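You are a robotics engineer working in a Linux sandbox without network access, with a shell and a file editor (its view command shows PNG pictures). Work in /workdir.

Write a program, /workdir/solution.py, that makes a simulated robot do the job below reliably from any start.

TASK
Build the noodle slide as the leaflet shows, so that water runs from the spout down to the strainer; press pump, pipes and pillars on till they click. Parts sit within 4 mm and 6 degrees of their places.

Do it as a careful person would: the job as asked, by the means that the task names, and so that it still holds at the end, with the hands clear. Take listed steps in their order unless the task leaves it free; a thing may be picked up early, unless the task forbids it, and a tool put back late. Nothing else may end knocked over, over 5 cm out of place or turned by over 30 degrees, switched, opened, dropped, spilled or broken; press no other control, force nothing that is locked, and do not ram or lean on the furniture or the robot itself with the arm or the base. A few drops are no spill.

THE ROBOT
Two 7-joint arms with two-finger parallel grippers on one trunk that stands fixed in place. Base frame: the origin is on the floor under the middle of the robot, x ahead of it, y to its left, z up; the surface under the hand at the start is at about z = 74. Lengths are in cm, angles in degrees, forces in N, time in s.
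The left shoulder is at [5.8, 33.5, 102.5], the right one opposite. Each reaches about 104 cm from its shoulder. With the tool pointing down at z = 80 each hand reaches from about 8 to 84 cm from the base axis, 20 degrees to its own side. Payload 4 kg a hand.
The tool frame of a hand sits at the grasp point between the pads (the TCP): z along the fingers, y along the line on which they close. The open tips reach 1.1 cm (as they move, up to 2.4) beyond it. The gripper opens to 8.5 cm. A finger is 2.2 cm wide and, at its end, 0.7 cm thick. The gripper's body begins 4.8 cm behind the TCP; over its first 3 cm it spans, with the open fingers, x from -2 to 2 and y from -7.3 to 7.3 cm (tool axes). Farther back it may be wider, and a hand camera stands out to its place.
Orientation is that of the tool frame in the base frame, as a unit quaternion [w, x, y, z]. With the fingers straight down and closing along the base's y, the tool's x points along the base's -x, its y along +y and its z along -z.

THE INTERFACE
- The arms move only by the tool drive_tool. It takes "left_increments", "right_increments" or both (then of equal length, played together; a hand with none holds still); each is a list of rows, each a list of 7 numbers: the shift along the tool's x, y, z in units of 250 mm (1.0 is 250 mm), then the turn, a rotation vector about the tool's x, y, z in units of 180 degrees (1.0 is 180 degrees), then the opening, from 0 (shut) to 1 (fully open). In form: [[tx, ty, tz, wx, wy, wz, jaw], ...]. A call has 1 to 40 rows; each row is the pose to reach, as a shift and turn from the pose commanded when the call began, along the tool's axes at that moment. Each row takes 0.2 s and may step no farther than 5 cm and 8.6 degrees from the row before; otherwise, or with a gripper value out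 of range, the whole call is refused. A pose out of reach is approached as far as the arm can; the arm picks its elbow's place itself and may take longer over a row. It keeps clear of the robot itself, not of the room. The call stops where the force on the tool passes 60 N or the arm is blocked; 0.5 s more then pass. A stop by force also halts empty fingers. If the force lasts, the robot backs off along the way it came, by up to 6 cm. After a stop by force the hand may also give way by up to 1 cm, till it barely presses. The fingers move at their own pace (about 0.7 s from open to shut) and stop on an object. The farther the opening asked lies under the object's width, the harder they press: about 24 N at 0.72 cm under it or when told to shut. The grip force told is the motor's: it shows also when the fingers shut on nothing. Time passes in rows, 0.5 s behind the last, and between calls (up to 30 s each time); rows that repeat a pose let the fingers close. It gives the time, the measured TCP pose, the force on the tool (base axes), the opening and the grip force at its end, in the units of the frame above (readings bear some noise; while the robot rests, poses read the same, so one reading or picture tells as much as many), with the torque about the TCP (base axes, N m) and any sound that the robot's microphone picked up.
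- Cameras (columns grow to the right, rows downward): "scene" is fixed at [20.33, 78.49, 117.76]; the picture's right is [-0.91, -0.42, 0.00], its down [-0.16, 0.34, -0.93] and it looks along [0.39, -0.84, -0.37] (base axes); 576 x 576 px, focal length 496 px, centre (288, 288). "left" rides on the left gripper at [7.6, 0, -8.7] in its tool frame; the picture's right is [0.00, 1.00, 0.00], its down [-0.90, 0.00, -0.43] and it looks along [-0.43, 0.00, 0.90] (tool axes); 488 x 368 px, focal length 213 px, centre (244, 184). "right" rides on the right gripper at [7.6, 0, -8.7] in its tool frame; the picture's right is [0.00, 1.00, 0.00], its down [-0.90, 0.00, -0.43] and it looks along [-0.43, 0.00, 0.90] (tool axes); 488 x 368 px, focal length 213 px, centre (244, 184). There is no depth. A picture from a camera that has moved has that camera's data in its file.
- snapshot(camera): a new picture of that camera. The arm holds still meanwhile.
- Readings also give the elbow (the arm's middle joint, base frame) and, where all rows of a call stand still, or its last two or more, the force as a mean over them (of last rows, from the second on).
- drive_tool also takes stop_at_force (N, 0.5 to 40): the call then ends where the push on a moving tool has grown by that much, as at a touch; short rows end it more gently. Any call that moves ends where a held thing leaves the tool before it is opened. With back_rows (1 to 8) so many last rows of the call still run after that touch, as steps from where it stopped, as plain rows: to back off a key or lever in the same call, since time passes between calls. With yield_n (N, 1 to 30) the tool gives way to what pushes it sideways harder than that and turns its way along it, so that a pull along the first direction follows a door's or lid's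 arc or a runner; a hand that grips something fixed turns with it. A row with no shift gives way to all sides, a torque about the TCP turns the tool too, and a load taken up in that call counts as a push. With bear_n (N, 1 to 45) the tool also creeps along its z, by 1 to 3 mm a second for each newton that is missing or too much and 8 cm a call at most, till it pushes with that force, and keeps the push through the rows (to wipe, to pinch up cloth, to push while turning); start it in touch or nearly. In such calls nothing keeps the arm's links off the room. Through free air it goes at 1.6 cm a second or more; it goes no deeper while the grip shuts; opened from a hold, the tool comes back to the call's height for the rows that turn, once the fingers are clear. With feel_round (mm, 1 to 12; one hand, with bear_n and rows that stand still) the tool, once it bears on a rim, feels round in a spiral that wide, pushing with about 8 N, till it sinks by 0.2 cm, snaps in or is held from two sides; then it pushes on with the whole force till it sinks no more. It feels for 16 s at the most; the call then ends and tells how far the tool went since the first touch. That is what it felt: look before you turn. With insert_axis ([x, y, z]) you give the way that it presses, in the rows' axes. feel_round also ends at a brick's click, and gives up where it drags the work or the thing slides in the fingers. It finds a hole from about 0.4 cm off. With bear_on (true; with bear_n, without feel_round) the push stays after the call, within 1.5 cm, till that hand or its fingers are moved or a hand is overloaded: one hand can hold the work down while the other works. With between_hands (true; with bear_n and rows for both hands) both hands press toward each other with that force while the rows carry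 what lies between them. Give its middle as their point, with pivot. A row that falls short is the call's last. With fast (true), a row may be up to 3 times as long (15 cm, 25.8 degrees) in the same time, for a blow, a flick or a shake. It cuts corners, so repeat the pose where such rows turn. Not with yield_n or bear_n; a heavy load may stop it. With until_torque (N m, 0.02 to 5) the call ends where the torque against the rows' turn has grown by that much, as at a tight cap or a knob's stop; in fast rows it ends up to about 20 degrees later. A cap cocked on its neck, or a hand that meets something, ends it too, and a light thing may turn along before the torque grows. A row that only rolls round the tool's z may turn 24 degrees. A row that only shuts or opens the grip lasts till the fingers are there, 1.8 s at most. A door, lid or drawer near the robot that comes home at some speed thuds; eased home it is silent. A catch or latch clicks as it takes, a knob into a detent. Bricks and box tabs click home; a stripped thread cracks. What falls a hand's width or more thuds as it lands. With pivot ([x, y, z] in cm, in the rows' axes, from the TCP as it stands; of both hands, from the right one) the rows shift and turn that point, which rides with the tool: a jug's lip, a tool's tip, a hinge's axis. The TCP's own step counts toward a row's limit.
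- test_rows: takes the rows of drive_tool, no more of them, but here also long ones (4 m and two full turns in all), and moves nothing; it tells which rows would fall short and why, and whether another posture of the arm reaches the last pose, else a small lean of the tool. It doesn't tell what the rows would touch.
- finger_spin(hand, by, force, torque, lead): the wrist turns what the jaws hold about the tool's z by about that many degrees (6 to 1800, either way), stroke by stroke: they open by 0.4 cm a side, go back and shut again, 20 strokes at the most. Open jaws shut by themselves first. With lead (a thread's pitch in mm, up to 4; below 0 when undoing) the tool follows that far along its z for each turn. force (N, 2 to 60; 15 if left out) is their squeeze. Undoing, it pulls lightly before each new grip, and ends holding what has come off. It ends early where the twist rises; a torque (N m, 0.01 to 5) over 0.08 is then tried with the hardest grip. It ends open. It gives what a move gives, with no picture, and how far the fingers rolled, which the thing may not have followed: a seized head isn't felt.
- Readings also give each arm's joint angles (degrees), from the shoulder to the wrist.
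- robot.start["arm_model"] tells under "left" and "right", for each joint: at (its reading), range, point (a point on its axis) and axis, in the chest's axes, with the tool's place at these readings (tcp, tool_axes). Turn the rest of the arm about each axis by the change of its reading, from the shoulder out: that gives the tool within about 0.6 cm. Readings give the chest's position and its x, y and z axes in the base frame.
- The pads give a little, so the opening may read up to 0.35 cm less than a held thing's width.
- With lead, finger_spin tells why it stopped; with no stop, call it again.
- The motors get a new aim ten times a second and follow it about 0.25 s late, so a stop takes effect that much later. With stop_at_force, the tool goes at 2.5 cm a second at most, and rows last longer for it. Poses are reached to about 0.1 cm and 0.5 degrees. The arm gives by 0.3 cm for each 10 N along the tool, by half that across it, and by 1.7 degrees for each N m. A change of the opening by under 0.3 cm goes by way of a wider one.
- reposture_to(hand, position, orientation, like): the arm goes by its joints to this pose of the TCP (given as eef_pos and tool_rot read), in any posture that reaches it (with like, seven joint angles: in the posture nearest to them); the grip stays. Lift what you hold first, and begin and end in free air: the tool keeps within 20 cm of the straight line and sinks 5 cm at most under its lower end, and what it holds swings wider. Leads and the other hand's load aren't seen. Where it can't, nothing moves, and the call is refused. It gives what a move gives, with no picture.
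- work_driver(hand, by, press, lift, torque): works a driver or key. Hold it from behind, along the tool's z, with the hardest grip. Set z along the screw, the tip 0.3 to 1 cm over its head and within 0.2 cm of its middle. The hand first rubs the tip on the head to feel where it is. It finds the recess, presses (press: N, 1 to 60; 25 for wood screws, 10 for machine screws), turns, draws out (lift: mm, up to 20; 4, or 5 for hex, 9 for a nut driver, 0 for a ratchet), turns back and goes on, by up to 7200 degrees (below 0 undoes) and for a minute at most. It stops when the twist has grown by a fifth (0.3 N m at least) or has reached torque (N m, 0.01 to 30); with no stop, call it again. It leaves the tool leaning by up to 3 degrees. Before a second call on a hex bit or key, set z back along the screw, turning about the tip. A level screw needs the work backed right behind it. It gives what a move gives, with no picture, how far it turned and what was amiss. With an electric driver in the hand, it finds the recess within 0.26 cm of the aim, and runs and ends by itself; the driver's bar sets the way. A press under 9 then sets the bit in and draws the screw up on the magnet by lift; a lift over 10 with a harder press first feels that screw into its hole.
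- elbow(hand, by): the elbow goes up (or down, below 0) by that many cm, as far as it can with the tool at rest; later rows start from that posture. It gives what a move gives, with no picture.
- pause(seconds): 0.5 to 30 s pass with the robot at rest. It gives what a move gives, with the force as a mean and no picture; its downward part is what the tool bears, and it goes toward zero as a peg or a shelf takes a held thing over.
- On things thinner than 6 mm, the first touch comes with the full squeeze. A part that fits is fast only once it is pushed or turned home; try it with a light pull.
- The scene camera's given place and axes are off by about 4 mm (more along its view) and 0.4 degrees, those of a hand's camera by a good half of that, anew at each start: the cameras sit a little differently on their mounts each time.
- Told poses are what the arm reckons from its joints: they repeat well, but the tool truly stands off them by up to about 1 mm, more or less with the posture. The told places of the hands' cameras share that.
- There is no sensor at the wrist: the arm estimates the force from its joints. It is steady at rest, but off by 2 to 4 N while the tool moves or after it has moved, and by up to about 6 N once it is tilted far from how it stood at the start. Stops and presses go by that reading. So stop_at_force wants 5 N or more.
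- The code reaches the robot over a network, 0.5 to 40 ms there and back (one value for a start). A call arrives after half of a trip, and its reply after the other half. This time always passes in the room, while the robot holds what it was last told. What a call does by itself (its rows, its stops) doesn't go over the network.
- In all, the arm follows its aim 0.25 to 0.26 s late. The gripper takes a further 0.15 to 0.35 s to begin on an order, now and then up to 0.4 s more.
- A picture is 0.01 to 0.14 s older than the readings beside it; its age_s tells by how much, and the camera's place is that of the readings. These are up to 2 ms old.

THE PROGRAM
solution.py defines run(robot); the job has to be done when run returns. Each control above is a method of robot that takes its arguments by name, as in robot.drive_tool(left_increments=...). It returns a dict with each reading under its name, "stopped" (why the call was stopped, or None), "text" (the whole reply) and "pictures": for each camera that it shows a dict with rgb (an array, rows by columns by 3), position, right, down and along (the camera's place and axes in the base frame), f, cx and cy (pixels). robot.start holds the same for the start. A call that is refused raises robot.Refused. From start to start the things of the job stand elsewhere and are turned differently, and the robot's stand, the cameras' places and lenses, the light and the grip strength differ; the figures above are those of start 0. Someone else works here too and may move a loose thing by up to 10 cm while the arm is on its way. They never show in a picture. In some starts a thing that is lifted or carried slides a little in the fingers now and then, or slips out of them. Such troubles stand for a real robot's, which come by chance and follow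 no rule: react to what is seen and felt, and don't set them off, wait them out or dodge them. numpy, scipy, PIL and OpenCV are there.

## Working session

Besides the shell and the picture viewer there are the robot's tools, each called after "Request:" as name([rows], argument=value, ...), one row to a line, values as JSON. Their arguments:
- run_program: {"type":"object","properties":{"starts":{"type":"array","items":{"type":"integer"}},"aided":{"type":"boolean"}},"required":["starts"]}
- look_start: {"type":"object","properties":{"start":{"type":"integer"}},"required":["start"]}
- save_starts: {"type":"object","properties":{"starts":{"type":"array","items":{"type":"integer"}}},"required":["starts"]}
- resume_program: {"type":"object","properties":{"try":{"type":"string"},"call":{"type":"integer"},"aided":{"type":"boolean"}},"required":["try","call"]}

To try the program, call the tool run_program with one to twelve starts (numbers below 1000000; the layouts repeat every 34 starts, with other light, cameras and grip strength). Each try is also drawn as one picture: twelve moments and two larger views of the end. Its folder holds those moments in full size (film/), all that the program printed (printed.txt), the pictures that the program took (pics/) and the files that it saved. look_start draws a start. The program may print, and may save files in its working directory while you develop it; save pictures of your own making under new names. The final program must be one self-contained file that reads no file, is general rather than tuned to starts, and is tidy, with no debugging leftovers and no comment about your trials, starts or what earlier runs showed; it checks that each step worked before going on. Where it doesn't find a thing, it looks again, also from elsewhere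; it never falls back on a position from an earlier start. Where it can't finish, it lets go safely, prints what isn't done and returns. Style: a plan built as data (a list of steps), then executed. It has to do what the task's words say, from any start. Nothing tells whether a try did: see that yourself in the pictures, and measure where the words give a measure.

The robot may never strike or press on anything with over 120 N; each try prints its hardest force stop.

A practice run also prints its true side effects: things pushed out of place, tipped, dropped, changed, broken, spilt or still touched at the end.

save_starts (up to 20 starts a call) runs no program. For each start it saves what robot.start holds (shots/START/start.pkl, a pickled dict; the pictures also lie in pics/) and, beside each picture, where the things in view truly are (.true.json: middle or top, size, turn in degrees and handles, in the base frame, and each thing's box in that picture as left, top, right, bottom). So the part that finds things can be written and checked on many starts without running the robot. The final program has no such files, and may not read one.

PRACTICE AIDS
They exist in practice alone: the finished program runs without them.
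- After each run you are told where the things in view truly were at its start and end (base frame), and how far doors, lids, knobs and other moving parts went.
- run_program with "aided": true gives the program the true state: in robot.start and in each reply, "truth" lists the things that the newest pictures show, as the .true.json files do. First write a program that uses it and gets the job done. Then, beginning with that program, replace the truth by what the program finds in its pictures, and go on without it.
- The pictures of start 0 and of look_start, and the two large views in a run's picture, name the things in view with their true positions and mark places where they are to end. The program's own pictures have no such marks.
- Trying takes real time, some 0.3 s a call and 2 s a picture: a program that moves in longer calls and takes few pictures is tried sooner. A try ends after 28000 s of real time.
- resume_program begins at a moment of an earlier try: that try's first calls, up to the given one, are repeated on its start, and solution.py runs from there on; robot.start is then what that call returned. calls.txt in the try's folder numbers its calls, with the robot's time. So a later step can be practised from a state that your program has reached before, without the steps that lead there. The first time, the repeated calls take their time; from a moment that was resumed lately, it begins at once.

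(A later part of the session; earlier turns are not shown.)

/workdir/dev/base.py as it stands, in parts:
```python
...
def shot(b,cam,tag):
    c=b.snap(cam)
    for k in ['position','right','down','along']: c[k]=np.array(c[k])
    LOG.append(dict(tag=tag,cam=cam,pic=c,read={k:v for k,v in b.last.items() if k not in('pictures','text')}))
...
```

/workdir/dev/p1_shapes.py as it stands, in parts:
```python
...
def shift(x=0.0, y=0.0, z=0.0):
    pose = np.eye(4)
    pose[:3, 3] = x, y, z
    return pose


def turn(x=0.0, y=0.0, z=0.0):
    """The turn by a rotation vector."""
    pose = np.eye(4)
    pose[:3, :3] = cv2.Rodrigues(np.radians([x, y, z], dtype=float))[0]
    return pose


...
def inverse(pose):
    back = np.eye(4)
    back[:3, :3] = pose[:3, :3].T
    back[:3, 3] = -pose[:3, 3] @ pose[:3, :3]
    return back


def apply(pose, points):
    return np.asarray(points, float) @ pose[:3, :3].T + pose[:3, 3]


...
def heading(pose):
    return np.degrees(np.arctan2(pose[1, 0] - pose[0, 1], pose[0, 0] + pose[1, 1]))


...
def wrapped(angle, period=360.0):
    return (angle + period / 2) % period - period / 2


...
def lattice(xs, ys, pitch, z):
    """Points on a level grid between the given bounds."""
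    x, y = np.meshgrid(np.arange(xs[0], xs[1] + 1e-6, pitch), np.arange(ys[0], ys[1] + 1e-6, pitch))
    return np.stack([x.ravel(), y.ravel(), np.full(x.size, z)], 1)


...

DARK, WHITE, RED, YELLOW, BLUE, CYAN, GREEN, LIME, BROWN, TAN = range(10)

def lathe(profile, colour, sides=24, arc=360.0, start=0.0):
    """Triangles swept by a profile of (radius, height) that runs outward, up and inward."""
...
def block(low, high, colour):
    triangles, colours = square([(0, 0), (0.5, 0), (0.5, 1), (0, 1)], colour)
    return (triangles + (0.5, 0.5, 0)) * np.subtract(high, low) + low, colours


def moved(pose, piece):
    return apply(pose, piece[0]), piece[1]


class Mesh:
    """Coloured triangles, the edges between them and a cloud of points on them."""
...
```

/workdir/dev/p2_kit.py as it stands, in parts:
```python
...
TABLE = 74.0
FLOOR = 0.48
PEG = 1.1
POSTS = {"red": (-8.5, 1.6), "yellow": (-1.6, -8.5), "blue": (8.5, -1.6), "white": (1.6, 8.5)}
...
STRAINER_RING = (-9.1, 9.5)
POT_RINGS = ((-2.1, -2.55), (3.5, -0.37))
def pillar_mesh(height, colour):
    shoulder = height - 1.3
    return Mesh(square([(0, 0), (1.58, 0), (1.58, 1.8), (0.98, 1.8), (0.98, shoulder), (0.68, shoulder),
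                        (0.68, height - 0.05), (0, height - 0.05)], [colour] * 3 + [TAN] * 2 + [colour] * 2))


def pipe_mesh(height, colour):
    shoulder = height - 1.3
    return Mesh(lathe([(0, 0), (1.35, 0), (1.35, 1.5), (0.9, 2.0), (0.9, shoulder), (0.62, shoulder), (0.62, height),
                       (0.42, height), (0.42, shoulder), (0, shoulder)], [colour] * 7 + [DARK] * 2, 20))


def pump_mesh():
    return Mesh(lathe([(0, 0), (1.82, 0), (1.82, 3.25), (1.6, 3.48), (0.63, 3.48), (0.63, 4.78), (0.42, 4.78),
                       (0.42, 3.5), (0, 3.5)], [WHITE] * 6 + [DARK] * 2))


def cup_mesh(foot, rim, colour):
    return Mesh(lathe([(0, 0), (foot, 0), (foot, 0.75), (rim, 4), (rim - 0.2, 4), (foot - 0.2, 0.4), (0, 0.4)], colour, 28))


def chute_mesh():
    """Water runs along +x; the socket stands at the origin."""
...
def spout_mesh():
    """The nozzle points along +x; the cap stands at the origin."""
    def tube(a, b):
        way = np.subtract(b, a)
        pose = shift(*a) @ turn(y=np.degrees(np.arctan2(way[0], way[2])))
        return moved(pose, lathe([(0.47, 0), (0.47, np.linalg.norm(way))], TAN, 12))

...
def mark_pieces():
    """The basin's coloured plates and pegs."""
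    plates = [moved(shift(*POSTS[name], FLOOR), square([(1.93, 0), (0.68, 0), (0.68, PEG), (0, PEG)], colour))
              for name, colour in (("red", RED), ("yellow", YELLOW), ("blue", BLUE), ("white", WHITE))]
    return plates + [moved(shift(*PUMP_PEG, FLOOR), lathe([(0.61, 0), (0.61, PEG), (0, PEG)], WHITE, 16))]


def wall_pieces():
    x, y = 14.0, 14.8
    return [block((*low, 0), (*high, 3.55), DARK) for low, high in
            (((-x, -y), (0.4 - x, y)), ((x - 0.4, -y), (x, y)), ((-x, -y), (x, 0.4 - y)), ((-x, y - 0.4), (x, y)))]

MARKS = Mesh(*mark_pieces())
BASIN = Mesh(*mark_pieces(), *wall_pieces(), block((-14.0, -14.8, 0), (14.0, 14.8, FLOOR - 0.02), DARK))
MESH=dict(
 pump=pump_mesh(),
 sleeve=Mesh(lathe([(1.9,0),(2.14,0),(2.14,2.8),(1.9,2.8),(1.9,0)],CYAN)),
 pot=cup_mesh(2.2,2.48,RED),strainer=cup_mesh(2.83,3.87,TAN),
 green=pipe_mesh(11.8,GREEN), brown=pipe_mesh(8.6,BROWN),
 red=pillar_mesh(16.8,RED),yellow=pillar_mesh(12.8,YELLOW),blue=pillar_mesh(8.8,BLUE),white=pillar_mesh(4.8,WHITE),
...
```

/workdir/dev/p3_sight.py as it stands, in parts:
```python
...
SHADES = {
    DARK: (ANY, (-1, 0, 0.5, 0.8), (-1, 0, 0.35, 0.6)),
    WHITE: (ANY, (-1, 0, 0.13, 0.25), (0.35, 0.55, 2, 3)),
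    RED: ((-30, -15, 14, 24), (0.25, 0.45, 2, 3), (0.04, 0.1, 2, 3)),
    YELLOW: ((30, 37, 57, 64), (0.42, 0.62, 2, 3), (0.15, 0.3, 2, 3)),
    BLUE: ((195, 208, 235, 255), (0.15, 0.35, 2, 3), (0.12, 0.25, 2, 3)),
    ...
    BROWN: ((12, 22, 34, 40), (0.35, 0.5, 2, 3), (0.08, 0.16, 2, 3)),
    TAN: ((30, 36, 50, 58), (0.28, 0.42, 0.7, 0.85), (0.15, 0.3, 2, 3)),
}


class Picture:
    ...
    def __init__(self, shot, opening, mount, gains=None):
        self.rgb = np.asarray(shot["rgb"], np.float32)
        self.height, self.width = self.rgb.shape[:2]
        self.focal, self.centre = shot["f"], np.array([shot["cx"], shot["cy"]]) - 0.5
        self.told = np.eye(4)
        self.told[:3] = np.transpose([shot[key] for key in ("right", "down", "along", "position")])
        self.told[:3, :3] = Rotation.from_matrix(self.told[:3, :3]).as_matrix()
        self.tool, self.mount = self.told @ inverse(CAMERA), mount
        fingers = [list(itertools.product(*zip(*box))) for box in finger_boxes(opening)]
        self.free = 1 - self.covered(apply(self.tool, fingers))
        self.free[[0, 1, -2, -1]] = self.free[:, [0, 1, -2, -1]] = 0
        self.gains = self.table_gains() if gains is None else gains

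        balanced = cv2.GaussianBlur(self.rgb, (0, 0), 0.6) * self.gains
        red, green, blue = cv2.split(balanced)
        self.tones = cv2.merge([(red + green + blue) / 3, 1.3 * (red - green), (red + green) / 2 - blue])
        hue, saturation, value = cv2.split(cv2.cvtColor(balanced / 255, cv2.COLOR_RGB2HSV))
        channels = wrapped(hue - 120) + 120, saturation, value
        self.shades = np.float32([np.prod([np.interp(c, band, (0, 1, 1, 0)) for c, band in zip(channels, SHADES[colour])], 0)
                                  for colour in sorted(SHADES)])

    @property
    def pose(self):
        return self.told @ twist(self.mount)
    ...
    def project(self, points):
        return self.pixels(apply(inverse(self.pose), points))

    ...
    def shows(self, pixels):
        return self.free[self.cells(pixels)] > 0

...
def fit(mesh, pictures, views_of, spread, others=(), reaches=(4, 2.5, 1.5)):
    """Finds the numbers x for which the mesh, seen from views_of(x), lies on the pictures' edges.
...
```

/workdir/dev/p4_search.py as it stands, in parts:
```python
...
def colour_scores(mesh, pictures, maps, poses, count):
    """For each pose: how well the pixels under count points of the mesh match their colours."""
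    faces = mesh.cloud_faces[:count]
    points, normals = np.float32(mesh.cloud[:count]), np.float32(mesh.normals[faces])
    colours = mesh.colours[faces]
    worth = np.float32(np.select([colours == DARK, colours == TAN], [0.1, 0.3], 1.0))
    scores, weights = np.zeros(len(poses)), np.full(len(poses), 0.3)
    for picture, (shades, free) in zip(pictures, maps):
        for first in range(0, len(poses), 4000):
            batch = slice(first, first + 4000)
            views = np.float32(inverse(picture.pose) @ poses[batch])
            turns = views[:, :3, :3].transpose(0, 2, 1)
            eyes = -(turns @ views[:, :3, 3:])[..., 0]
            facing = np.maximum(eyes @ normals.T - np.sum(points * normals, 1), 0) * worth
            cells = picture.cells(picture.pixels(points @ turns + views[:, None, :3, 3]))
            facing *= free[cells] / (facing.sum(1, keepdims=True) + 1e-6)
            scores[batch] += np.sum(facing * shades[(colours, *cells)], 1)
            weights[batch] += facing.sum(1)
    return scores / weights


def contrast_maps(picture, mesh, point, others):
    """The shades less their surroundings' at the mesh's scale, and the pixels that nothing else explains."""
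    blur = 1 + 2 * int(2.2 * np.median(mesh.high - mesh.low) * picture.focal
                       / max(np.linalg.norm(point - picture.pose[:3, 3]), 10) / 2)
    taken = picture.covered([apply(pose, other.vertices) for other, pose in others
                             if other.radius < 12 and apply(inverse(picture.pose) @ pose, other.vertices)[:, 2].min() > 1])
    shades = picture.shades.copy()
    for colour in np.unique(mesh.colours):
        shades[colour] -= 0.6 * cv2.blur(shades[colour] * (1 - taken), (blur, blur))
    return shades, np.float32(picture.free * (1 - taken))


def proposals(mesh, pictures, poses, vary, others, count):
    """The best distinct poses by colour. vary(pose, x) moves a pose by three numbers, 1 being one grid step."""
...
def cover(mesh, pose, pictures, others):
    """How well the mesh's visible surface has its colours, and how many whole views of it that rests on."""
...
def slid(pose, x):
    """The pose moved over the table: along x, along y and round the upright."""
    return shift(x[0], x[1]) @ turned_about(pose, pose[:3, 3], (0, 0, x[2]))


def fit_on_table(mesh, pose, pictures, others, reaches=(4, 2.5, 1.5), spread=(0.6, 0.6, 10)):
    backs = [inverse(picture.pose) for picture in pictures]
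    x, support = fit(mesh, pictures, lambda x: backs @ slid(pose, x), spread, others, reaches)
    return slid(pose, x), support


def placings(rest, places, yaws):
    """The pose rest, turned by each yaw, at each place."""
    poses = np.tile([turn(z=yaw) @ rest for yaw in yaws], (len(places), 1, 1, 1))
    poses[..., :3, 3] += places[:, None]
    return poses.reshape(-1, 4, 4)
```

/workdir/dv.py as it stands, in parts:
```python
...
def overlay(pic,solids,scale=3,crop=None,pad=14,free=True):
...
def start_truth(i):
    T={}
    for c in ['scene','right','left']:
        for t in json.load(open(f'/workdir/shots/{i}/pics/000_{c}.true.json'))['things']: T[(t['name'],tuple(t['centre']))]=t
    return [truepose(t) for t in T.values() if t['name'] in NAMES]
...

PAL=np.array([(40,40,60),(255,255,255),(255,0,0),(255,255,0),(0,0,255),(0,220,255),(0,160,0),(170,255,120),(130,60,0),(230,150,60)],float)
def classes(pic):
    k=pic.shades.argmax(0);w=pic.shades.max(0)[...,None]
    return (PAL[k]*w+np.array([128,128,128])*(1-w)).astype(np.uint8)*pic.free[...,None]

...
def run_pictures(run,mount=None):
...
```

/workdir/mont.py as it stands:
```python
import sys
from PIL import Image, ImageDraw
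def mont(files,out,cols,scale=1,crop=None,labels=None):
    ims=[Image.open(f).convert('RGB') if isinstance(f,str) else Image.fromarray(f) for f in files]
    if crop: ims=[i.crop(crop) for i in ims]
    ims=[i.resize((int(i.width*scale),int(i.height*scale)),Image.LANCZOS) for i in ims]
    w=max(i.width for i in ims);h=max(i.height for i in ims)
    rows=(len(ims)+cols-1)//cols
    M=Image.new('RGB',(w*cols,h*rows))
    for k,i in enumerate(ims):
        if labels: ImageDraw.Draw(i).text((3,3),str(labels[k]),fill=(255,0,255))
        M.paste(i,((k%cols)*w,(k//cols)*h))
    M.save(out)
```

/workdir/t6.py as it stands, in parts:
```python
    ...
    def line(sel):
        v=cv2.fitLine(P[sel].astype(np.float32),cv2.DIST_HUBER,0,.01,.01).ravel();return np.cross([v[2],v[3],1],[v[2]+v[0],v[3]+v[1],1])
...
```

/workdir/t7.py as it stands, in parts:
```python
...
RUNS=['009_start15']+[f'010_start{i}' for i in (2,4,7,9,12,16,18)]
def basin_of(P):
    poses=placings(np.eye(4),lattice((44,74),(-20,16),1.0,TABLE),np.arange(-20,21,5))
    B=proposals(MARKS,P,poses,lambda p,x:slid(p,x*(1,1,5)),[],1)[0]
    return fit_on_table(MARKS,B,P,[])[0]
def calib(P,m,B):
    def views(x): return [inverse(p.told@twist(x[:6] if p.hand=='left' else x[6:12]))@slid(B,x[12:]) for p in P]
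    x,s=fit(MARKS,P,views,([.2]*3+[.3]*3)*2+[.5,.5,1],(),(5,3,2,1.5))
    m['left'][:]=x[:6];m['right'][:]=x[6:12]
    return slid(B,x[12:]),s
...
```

```bash
cd /workdir; python - <<'E'
s=open('dev/p2_kit.py').read()
s=s.replace("FLOOR = 0.48\nPEG = 1.1","FLOOR = 0.6\nPEG = 1.0").replace("(1.93, 0)","(1.94, 0)")
s+='''
def leaflet_mesh(w=20.2,h=29.5,a=25):
    return Mesh(moved(turn(y=a), block((0, -w, 0), (0.2, w, h), WHITE)))
LEAFLET=leaflet_mesh()
'''
open('dev/p2_kit.py','w').write(s)
s=open('dev/p3_sight.py').read()
s=s.replace('self.focal, self.centre = shot["f"], np.array([shot["cx"], shot["cy"]]) - 0.5','self.focal, self.centre = shot["f"], np.array([shot["cx"], shot["cy"]]) - 0.5')
open('dev/p3_sight.py','w').write(s)
E
cat > t8.py <<'E'
from t7 import *
ims=[]
for r in RUNS:
    P,m=run_pictures(r);B=basin_of(P);B,s=calib(P,m,B);S=P[:4]+P[7:11];t=time.time()
    poses=placings(np.eye(4),lattice((B[0,3]+14,B[0,3]+45),(B[1,3]-25,B[1,3]+25),1.5,TABLE),np.arange(-30,31,5))
    T=proposals(LEAFLET,S,poses,lambda p,x:slid(p,x*(1.5,1.5,5)),[],1)[0];T0=T
    T,su=fit_on_table(LEAFLET,T,S,[(BASIN,B)],(10,6,4,2),(2,2,5))
    print(r,(T0-B)[:2,3].round(1),round(heading(T0)),(T-B)[:2,3].round(1),round(heading(T),1),round(su,2),np.round(cover(LEAFLET,T,S,[]),2),round(time.time()-t,1))
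    ims.append(overlay(S[2 if len(ims)%2 else 5],[(LEAFLET,T)],1,free=False))
mont(ims,'v/a.png',4,.85)
E
python t8.py
```

```text
009_start15 [29. -1.] -32 [29.2 -0.7] -33.8 0.09 [0.61 1.99] 0.2
010_start2 [28.9 13.7] -29 [29.3 14.6] -29.7 0.16 [0.73 2.95] 0.3
010_start4 [25.2 11.6] -24 [24.9 12. ] -23.5 0.11 [0.68 3.71] 0.3
010_start7 [40.5 25.8] -24 [39.7 25.8] -23.8 0.08 [0.59 1.4 ] 0.2
010_start9 [30.5 20.1] -25 [30.7 20.6] -25.0 0.11 [0.67 2.4 ] 0.2
010_start12 [44.4 26.1] -12 [44.5 26.9] -6.8 0.16 [0.75 0.94] 0.2
010_start16 [30.5 14.6] -26 [31.  14.7] -28.0 0.1 [0.58 2.62] 0.3
010_start18 [ 43.8 -25.1] 10 [ 44.3 -25.7] 10.3 0.1 [0.72 1.13] 0.3
```

View /workdir/v/a.png

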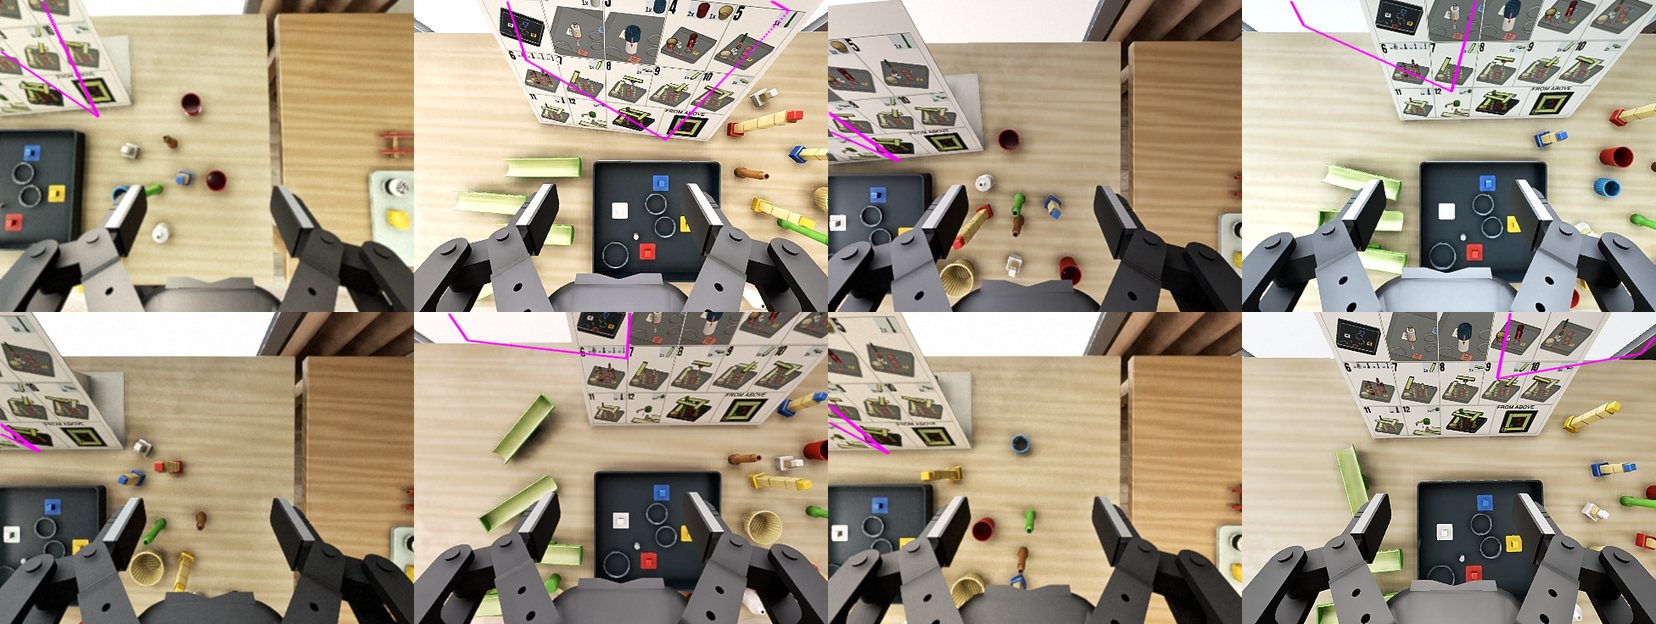

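```bash
cd /workdir; cat > t8.py <<'E'
from t7 import *
ims=[]
for r,g in (('010_start2',(18.5,-7,-5)),('010_start7',(24.5,-4,-2)),('010_start12',(25,-3,-1))):
    P,m=run_pictures(r);B=basin_of(P);B,s=calib(P,m,B);S=P
    T=B@shift(g[0],g[1])@turn(z=g[2])
    pose=lambda x: slid(T,x)@turn(y=x[3])@np.diag([1,1+x[4]/100,1,1])
    x,su=fit(LEAFLET,S,lambda x:[inverse(p.pose)@pose(x) for p in S],[2,2,5,3,3],[(BASIN,B)],(20,14,10,6,4,2,2))
    print(r,(pose(x)-B)[:2,3].round(1),round(heading(slid(T,x)),1),x[3:].round(1),su)
    Y,Z=np.meshgrid(np.arange(22,-22,-1/12),np.arange(31,-2,-1/12))
    pts=apply(slid(T,x)@turn(y=25+x[3]),np.stack([Y*0,Y,Z],-1));p=P[2]
    im=cv2.remap(p.rgb,p.project(pts).astype(np.float32),None,cv2.INTER_CUBIC).clip(0,255).astype(np.uint8)
    for y in range(-20,21,5): cv2.line(im,((22-y)*12,385),((22-y)*12,396),(255,0,255))
    for z in range(0,31,5): cv2.line(im,(0,(31-z)*12),(12,(31-z)*12),(255,0,255))
    ims.append(im)
mont(ims,'v/a.png',3,1)
E
python t8.py
```

```text
010_start2 [19.8 -6.9] -6.1 [-5.7  4. ] 0.2673393803068586
010_start7 [24.8 -2.8] 0.6 [ 3.2 -5.3] 0.3023098381375308
010_start12 [25.5 -4.9] -0.1 [3.3 4.3] 0.36529526875734664
```

View /workdir/v/a.png

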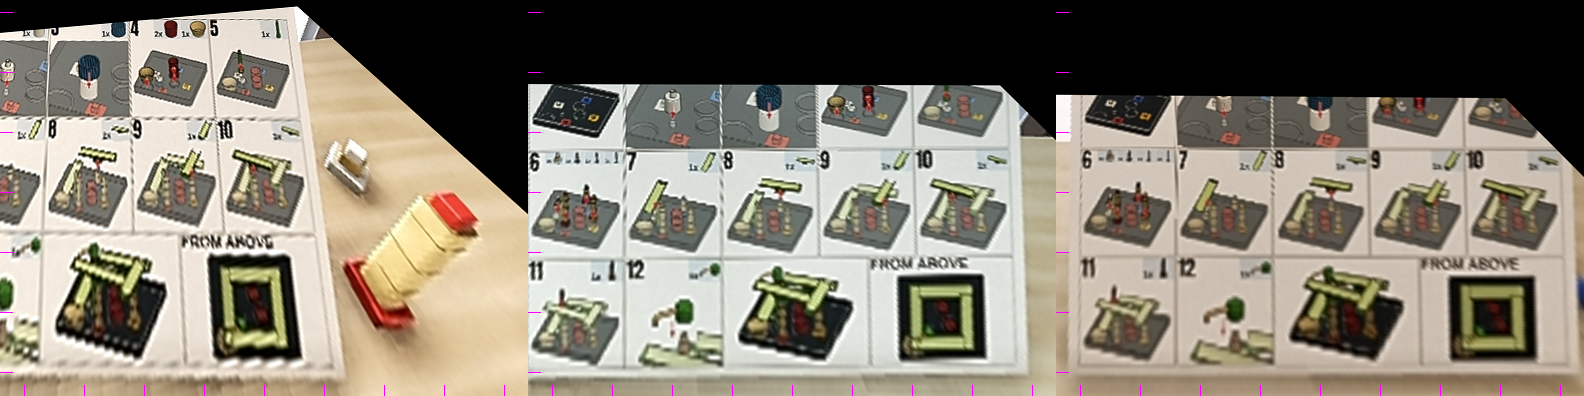

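```bash
cd /workdir; python - <<'E'
s=open('dev/p2_kit.py').read()
s=s[:s.index("def leaflet_mesh")]+'''
def leaflet_piece(ys, zs, colour):
    return moved(turn(y=27), block((0, ys[0], zs[0]), (0.1, ys[1], zs[1]), colour))


LEAFLET = Mesh(leaflet_piece((-21, 21), (0, 29.7), WHITE))
LEAFLET_PRINT = Mesh(*[leaflet_piece((y - 3, y + 3), (z, z + 4), DARK) for y in range(-16, 17, 8) for z in (11, 20)],
                     *[leaflet_piece(ys, (2, 7.5), DARK) for ys in ((-18, -11), (-6, 2))],
                     *[leaflet_piece((-21, 21), zs, WHITE) for zs in ((0, 1), (8.6, 9.8), (16.5, 19))],
                     *[leaflet_piece(ys, (0, 9), WHITE) for ys in ((-21, -18.5), (-10, -7), (3.5, 5), (19.8, 21))])
'''
open('dev/p2_kit.py','w').write(s)
s=open('dev/p4_search.py').read()
s=s.replace("np.float32(np.select([colours == DARK, colours == TAN], [0.1, 0.3], 1.0))","np.float32(np.where(colours == TAN, 0.3, 1.0))")
open('dev/p4_search.py','w').write(s)
E
cat > t8.py <<'E'
from t7 import *
ims=[]
for r in RUNS:
    P,m=run_pictures(r);B=basin_of(P);B,s=calib(P,m,B);S=P[:4]+P[7:11];t=time.time()
    poses=placings(np.eye(4),lattice((B[0,3]+15,B[0,3]+36),(B[1,3]-18,B[1,3]+18),1.0,TABLE),np.arange(-24,25,4))
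    T=proposals(LEAFLET_PRINT,S,poses,lambda p,x:slid(p,x*(1,1,4)),[],1)[0];T0=T
    T,su=fit_on_table(LEAFLET,T,S,[(BASIN,B)],(6,4,2),(1,1,3))
    print(r,(T0-B)[:2,3].round(1),round(heading(T0)),(T-B)[:2,3].round(1),round(heading(T),1),round(su,2),np.round(cover(LEAFLET_PRINT,T,S,[]),2),round(time.time()-t,1))
    ims.append(overlay(S[2 if len(ims)%2 else 5],[(LEAFLET,T)],1,free=False))
mont(ims,'v/a.png',4,.7)
E
python t8.py
```

```text
009_start15 [19.8 -5.5] 5 [19.4 -5.5] 4.7 0.38 [0.7  3.74] 0.2
010_start2 [21.6  7.8] -6 [21.2  7.7] -6.5 0.47 [0.9  4.95] 0.3
010_start4 [18.1 -6.9] 4 [17.8 -7. ] 4.4 0.29 [0.76 5.25] 0.3
010_start7 [25.1 -1.1] 1 [24.7 -1. ] 1.0 0.35 [0.56 4.63] 0.3
010_start9 [23.2  1.6] 1 [22.8  1.8] 0.5 0.4 [0.78 4.81] 0.3
010_start12 [25.8 -4.9] 0 [25.5 -4.9] -0.1 0.36 [0.58 4.46] 0.3
010_start16 [23.1 -3.2] 1 [22.6 -3.5] 0.9 0.3 [0.56 4.88] 0.3
010_start18 [25.6  5.4] 0 [25.4  5.1] 0.6 0.36 [0.6  4.39] 0.3
```

View /workdir/v/a.png

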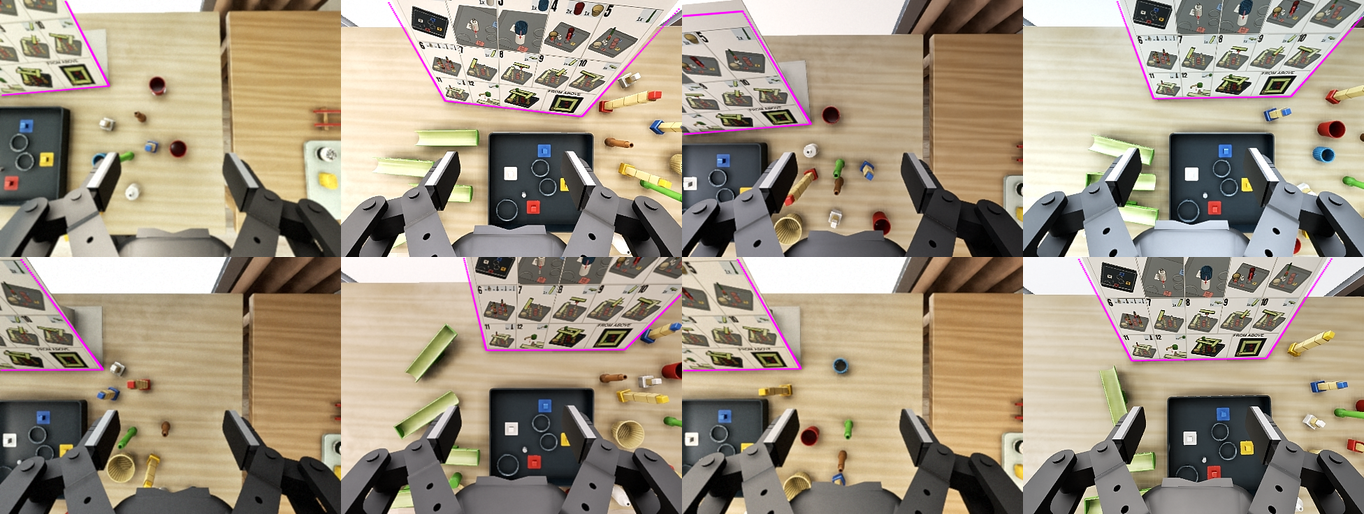

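```bash
cd /workdir; python - <<'E'
s=open('dev/p2_kit.py').read()
a=s.index("MARKS = Mesh");b=s.index("def leaflet_piece")
s=s[:a].rstrip()+'''


def ring_pieces():
    return [moved(shift(*place, FLOOR), lathe([(inner + 0.35, 0), (inner + 0.35, 0.55), (inner, 0.55), (inner, 0)], DARK))
            for place, inner in ((STRAINER_RING, 2.95), (POT_RINGS[0], 2.35), (POT_RINGS[1], 2.35))]


'''+s[b:]
s=s.replace("LEAFLET = Mesh(leaflet","MARKS = Mesh(*mark_pieces())\nBASIN = Mesh(*mark_pieces(), *wall_pieces(), *ring_pieces())\nLEAFLET = Mesh(leaflet")
s+='''

class Kind:
    """A sort of part. It looks the same after a turn by period (0: after any turn), and it is
    gripped with the TCP at height over its foot, where it is width wide."""

    def __init__(self, name, mesh, period, height, width):
        self.name, self.mesh, self.period, self.height, self.width = name, mesh, period, height, width


CHUTE = Kind("chute", chute_mesh(), 360, 3.7, 4.4)
RED_PILLAR = Kind("red pillar", pillar_mesh(16.8, RED), 90, 13.0, 2.0)
YELLOW_PILLAR = Kind("yellow pillar", pillar_mesh(12.8, YELLOW), 90, 9.0, 2.0)
BLUE_PILLAR = Kind("blue pillar", pillar_mesh(8.8, BLUE), 90, 5.4, 2.0)
WHITE_PILLAR = Kind("white pillar", pillar_mesh(4.8, WHITE), 90, 2.9, 3.2)
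POT = Kind("red pot", cup_mesh(2.2, 2.48, RED), 0, 3.5, 4.95)
STRAINER = Kind("strainer", cup_mesh(2.83, 3.87, TAN), 0, 4.2, 7.75)
SLEEVE = Kind("blue sleeve", Mesh(lathe([(1.9, 0), (2.16, 0), (2.16, 2.8), (1.9, 2.8), (1.9, 0)], CYAN)), 0, 3.0, 4.35)
GREEN_PIPE = Kind("green pipe", pipe_mesh(11.8, GREEN), 0, 8.2, 1.8)
BROWN_PIPE = Kind("brown pipe", pipe_mesh(8.6, BROWN), 0, 5.2, 1.8)
SPOUT = Kind("spout", spout_mesh(), 360, 2.9, 3.2)
PUMP = Kind("pump", pump_mesh(), 0, 3.0, 3.6)

# The easiest to tell come first.
KIT = [CHUTE] * 4 + [POT] * 2 + [RED_PILLAR, YELLOW_PILLAR, SLEEVE, BLUE_PILLAR, BROWN_PIPE, GREEN_PIPE, SPOUT,
                                 STRAINER, PUMP, WHITE_PILLAR]
'''
open('dev/p2_kit.py','w').write(s)
s=open('dv.py').read()
s=s.replace("NAMES={","MESH=dict(pump=PUMP,sleeve=SLEEVE,pot=POT,strainer=STRAINER,green=GREEN_PIPE,brown=BROWN_PIPE,red=RED_PILLAR,yellow=YELLOW_PILLAR,blue=BLUE_PILLAR,white=WHITE_PILLAR,chute=CHUTE,spout=SPOUT);KIND=dict(MESH);MESH={k:v.mesh for k,v in KIND.items()}\nNAMES={")
open('dv.py','w').write(s)
E
cat > t9.py <<'E'
from t7 import *
def judged(mesh,pose,S,others):
    pose,su=fit_on_table(mesh,pose,S,others);c,v=cover(mesh,pose,S,others)
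    return su*c*v/(v+.5),pose,su,c,v
def scene(r):
    P,m=run_pictures(r);B=basin_of(P);B,s=calib(P,m,B);S=P[:4]+P[7:11]
    poses=placings(np.eye(4),lattice((B[0,3]+15,B[0,3]+36),(B[1,3]-18,B[1,3]+18),1.0,TABLE),np.arange(-24,25,4))
    T=proposals(LEAFLET_PRINT,S,poses,lambda p,x:slid(p,x*(1,1,4)),[],1)[0]
    return P,S,B,T
if __name__=='__main__':
  stat={}
  for r in RUNS:
    P,S,B,T=scene(r);t=time.time();tr=[(KIND[k],p) for k,p in start_truth(int(r.split('start')[1]))]
    others=[(BASIN,B),(LEAFLET,T)]
    pl=lattice((B[0,3]-25,B[0,3]+36),(B[1,3]-54,B[1,3]+52),1.0,TABLE);lb=apply(inverse(B),pl);ll=apply(inverse(T),pl)
    pl=pl[(np.abs(lb[:,:2]).max(1)>15)&~((ll[:,0]>0)&(np.abs(ll[:,1])<21))]
    for kind in KIT:
        yaws=np.arange(0,180,15) if kind is CHUTE else [0]
        C=[]
        for p in proposals(kind.mesh,S,placings(np.eye(4),pl[::3] if kind is CHUTE else pl,yaws),lambda p,x:slid(p,x*(1,1,12)),others,3):
            tw={0:[0],90:[0,30,60],360:[0,180] if kind is CHUTE else range(0,360,24)}[kind.period]
            C.append(max((judged(kind.mesh,p@turn(z=a),S,others) for a in tw),key=lambda c:c[0]))
        C.sort(key=lambda c:-c[0]);q,p=C[0][:2]
        err=lambda p:min((np.linalg.norm((p-t)[:2,3]),abs(wrapped(heading(p)-heading(t),kind.period or 1))) for k,t in tr if k is kind)
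        f=[c for c in C if err(c[1])[0]>2]
        stat.setdefault(kind.name,[]).append([*err(p),q,*C[0][2:],f[0][0] if f else 0])
        if err(p)[0]>.5 or err(p)[1]>8: print(r,kind.name,np.round(err(p),1),[(c[1][:2,3].round(),np.round([c[0],*c[2:]],2)) for c in C])
        others.append((kind.mesh,p))
    print(r,round(time.time()-t,1))
  for k,v in stat.items():
    v=np.array(v);print(f'{k:14s} err {v[:,0].mean():.2f}/{v[:,0].max():.2f} yaw {v[:,1].max():.1f} q {v[:,2].min():.2f}-{v[:,2].max():.2f} su {v[:,3].min():.2f} cov {v[:,4].min():.2f} views {v[:,5].min():.1f} false {v[:,6].max():.2f}')
E
python t9.py
```

```text
009_start15 spout [0.1 8.1] [(array([48., 29.]), array([0.23, 0.38, 0.69, 3.26])), (array([64., 29.]), array([0.02, 0.06, 0.37, 3.76])), (array([ 50., -22.]), array([0.02, 0.13, 0.19, 2.46]))]
009_start15 8.1
010_start2 white pillar [11.5 45. ] [(array([ 87., -14.]), array([0.03, 0.12, 0.31, 1.17])), (array([ 31., -53.]), array([0.02, 0.09, 0.31, 1.88])), (array([26.,  2.]), array([0.01, 0.05, 0.31, 1.8 ]))]
010_start2 8.2
010_start4 spout [0.1 8.7] [(array([45., 16.]), array([0.23, 0.39, 0.7 , 3.  ])), (array([58., 20.]), array([0.02, 0.07, 0.36, 2.88])), (array([ 65., -31.]), array([0.02, 0.12, 0.17, 2.49]))]
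010_start4 strainer [0.8 0.3] [(array([ 51., -25.]), array([0.19, 0.24, 0.92, 2.94])), (array([ 51., -24.]), array([0.16, 0.2 , 0.93, 2.94])), (array([ 49., -24.]), array([0.1 , 0.13, 0.88, 2.66]))]
010_start4 white pillar [67.2 17.4] [(array([37., 27.]), array([0.02, 0.07, 0.31, 2.86])), (array([37., 27.]), array([0.02, 0.07, 0.31, 2.86])), (array([37., -2.]), array([0.02, 0.08, 0.28, 1.97]))]
010_start4 7.9
010_start7 8.4
010_start9 spout [ 0.1 10.6] [(array([37.,  8.]), array([0.17, 0.33, 0.64, 2.02])), (array([54., 34.]), array([0.02, 0.05, 0.51, 3.4 ])), (array([52., 37.]), array([0.02, 0.05, 0.34, 3.13]))]
010_start9 8.3
010_start12 spout [1.000e-01 1.281e+02] [(array([38., 17.]), array([0.23, 0.36, 0.74, 2.82])), (array([38., 17.]), array([0.23, 0.36, 0.74, 2.83])), (array([46., 26.]), array([0.02, 0.08, 0.24, 2.71]))]
010_start12 8.1
010_start16 spout [ 0.1 12. ] [(array([42., 19.]), array([0.22, 0.36, 0.73, 3.  ])), (array([52., 22.]), array([0.03, 0.09, 0.33, 2.35])), (array([58., 21.]), array([0.03, 0.1 , 0.3 , 2.87]))]
010_start16 white pillar [42.8 14.2] [(array([62., 46.]), array([0.01, 0.03, 0.32, 3.  ])), (array([37., 43.]), array([0.01, 0.03, 0.35, 0.8 ])), (array([38., 42.]), array([0.01, 0.02, 0.35, 0.84]))]
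010_start16 8.2
010_start18 spout [ 0.  11.6] [(array([ 43., -10.]), array([0.25, 0.42, 0.73, 2.27])), (array([49.,  8.]), array([0.02, 0.1 , 0.26, 2.57])), (array([48., 10.]), array([0.02, 0.09, 0.31, 2.47]))]
010_start18 8.1
chute          err 0.12/0.22 yaw 2.8 q 0.20-0.30 su 0.29 cov 0.69 views 1.3 false 0.17
red pot        err 0.17/0.24 yaw 0.5 q 0.25-0.42 su 0.32 cov 0.86 views 1.1 false 0.04
red pillar     err 0.09/0.16 yaw 6.1 q 0.20-0.38 su 0.38 cov 0.61 views 1.4 false 0.04
yellow pillar  err 0.10/0.13 yaw 3.5 q 0.28-0.39 su 0.40 cov 0.75 views 1.9 false 0.12
blue sleeve    err 0.10/0.21 yaw 0.5 q 0.18-0.30 su 0.37 cov 0.52 views 1.0 false 0.03
blue pillar    err 0.11/0.21 yaw 2.2 q 0.16-0.32 su 0.35 cov 0.50 views 1.8 false 0.02
brown pipe     err 0.13/0.24 yaw 0.5 q 0.37-0.45 su 0.45 cov 0.88 views 2.1 false 0.03
green pipe     err 0.09/0.11 yaw 0.5 q 0.39-0.51 su 0.48 cov 0.89 views 3.4 false 0.12
spout          err 0.10/0.13 yaw 128.1 q 0.17-0.26 su 0.33 cov 0.64 views 1.3 false 0.03
strainer       err 0.36/0.75 yaw 0.3 q 0.19-0.32 su 0.24 cov 0.88 views 2.0 false 0.10
pump           err 0.10/0.20 yaw 0.5 q 0.19-0.30 su 0.32 cov 0.69 views 1.0 false 0.11
white pillar   err 15.27/67.22 yaw 45.0 q 0.01-0.20 su 0.03 cov 0.31 views 1.2 false 0.03
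```

```bash
cd /workdir; cat > t10.py <<'E'
from t9 import *
ims=[]
for r,k in (('010_start2','white'),('010_start4','white'),('010_start16','white'),('010_start12','spout'),('010_start9','spout'),('010_start4','strainer')):
    P,S,B,T=scene(r);t=[p for n,p in start_truth(int(r.split('start')[1])) if n==k][0];row=[]
    for p in S:
        u=p.project(apply(t,MESH[k].middle))
        if p.shows(u) and 24<u[0]<464 and u[1]>24:
            x,y=u.astype(int);c=(x-24,y-24,x+24,y+24)
            row+=[overlay(p,[],4,c,free=False),cv2.resize(classes(p)[y-24:y+24,x-24:x+24],None,fx=4,fy=4,interpolation=0)]
    ims+=(row+[np.zeros((192,192,3),np.uint8)]*8)[:8]
mont(ims,'v/a.png',8,1)
E
python t10.py
```

```text
(no output)
```

View /workdir/v/a.png

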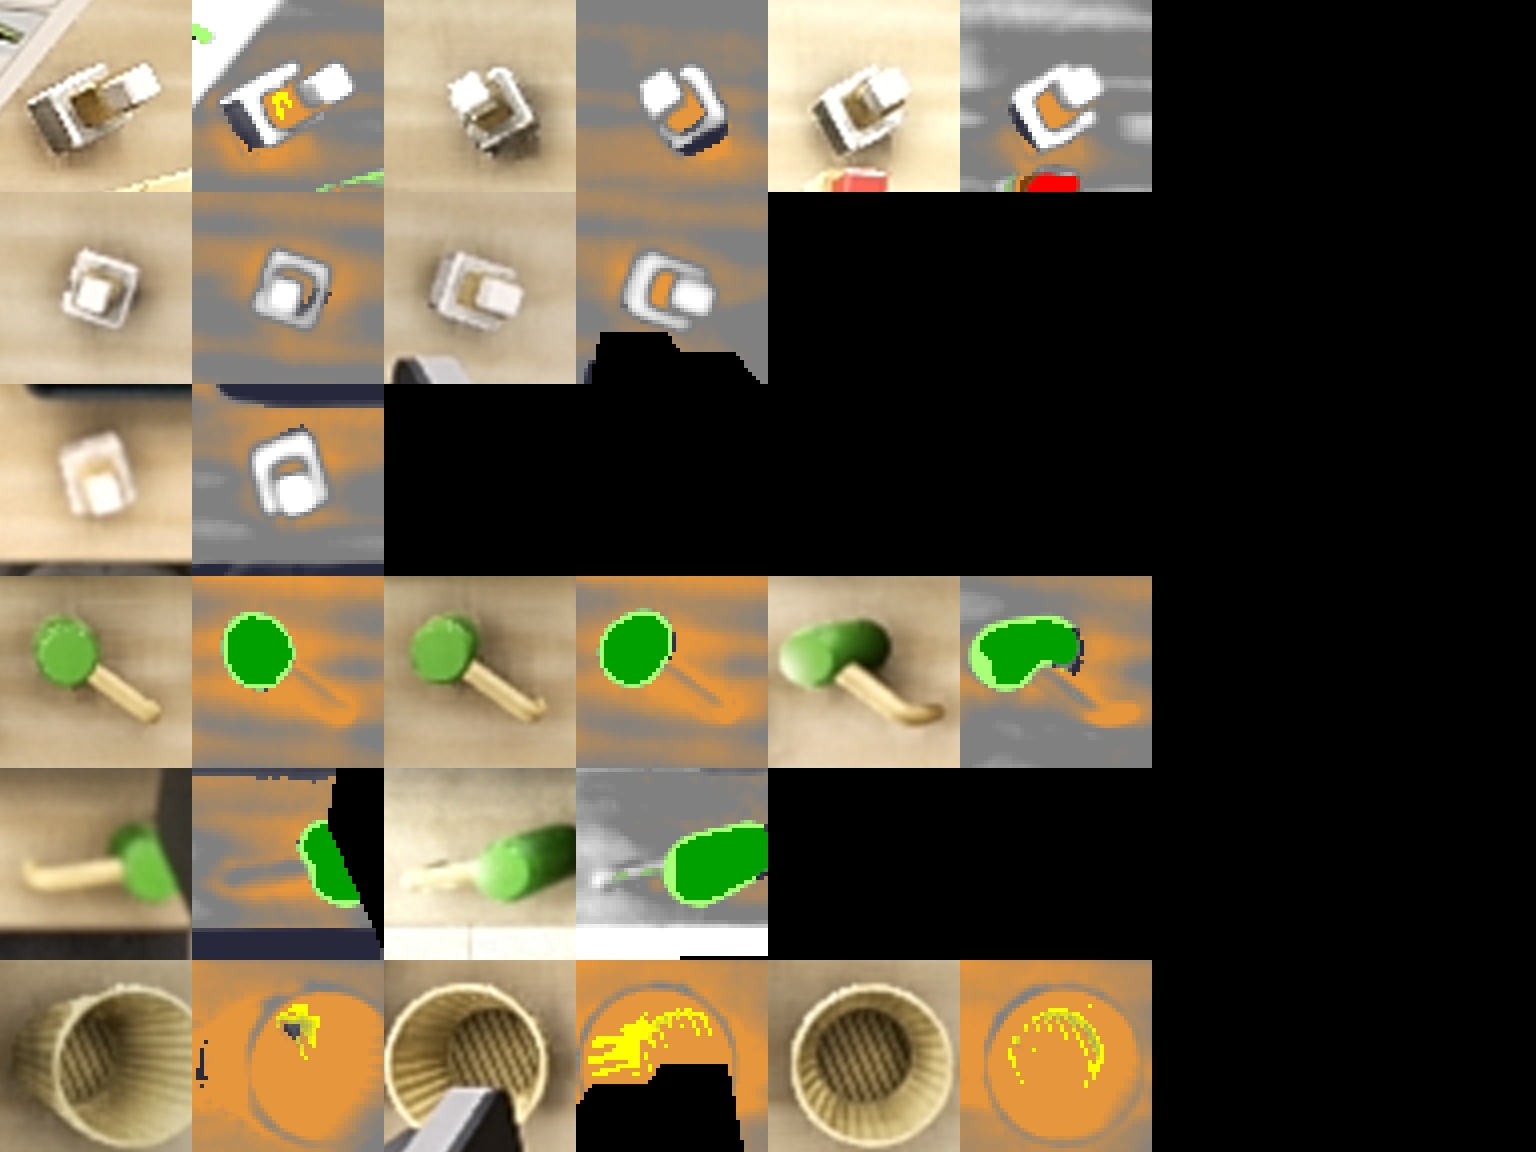

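```bash
cd /workdir; python - <<'E'
def sub(f,*pairs):
    s=open(f).read()
    for a,b in zip(pairs[::2],pairs[1::2]):
        assert a in s,(f,a);s=s.replace(a,b)
    open(f,'w').write(s)
open('ed.py','w').write('''def sub(f,*pairs):
    f='/workdir/dev/'+f+'.py' if '.' not in f else f
    s=open(f).read()
    for a,b in zip(pairs[::2],pairs[1::2]):
        assert a in s,(f,a);s=s.replace(a,b)
    open(f,'w').write(s)
''')
sub('dev/p1_shapes.py',"BROWN, TAN = range(10)","BROWN, TAN, PALE = range(11)")
sub('dev/p3_sight.py',"    TAN: ((30, 36, 50, 58), (0.28, 0.42, 0.7, 0.85), (0.15, 0.3, 2, 3)),\n","    TAN: ((30, 36, 50, 58), (0.28, 0.42, 0.7, 0.85), (0.15, 0.3, 2, 3)),\n    PALE: ((28, 35, 58, 68), (0.05, 0.15, 0.6, 0.75), (0.3, 0.45, 2, 3)),\n",
"                                  for colour in sorted(SHADES)])\n","""                                  for colour in sorted(SHADES)])
        ground = cv2.morphologyEx(self.tones[..., 0], cv2.MORPH_OPEN, np.ones((19, 19), np.uint8))
        self.shades[PALE] *= np.interp(self.tones[..., 0] / (ground + 1), (1.05, 1.2), (0, 1))
""")
sub('dev/p2_kit.py',"np.linalg.norm(way))], TAN, 12)","np.linalg.norm(way))], PALE, 12)",
'''def cup_mesh(foot, rim, colour):
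    return Mesh(lathe([(0, 0), (foot, 0), (foot, 0.75), (rim, 4), (rim - 0.2, 4), (foot - 0.2, 0.4), (0, 0.4)], colour, 28))''',
'''def cup_mesh(foot, rim, colour, rim_colour):
    return Mesh(lathe([(0, 0), (foot, 0), (foot, 0.75), (rim, 4), (rim - 0.22, 4), (foot - 0.22, 0.4), (0, 0.4)],
                      [colour] * 3 + [rim_colour] + [colour] * 2, 28))''',"cup_mesh(2.2, 2.48, RED)","cup_mesh(2.2, 2.48, RED, RED)","cup_mesh(2.83, 3.87, TAN)","cup_mesh(2.83, 3.87, TAN, PALE)")
sub('dev/p4_search.py',"0.6 * cv2.blur","0.9 * cv2.blur","np.where(colours == TAN, 0.3, 1.0))","np.where(colours == TAN, 0.3, 1.0))")
sub('dv.py',"(230,150,60)]","(230,150,60),(255,200,255)]")
sub('t9.py',"others,3)","others,5)")
E
python t9.py
```

```text
009_start15 12.3
010_start2 11.3
010_start4 11.9
010_start7 11.0
010_start9 11.0
010_start12 10.5
010_start16 10.5
010_start18 9.7
chute          err 0.12/0.22 yaw 2.5 q 0.21-0.30 su 0.29 cov 0.69 views 1.3 false 0.17
red pot        err 0.16/0.25 yaw 0.4 q 0.25-0.43 su 0.32 cov 0.87 views 1.1 false 0.04
red pillar     err 0.09/0.16 yaw 6.1 q 0.20-0.39 su 0.38 cov 0.61 views 1.4 false 0.03
yellow pillar  err 0.10/0.13 yaw 3.1 q 0.28-0.39 su 0.40 cov 0.75 views 1.9 false 0.11
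blue sleeve    err 0.11/0.21 yaw 0.5 q 0.18-0.30 su 0.37 cov 0.52 views 1.0 false 0.03
blue pillar    err 0.11/0.21 yaw 2.2 q 0.16-0.32 su 0.35 cov 0.50 views 1.8 false 0.02
brown pipe     err 0.13/0.24 yaw 0.5 q 0.37-0.45 su 0.45 cov 0.88 views 2.1 false 0.07
green pipe     err 0.09/0.11 yaw 0.5 q 0.39-0.50 su 0.48 cov 0.89 views 3.4 false 0.13
spout          err 0.09/0.14 yaw 5.9 q 0.29-0.43 su 0.45 cov 0.77 views 1.3 false 0.10
strainer       err 0.09/0.14 yaw 0.4 q 0.31-0.38 su 0.40 cov 0.87 views 2.0 false 0.08
pump           err 0.10/0.20 yaw 0.5 q 0.19-0.30 su 0.32 cov 0.69 views 1.0 false 0.10
white pillar   err 0.12/0.18 yaw 4.7 q 0.12-0.21 su 0.31 cov 0.42 views 1.6 false 0.04
```

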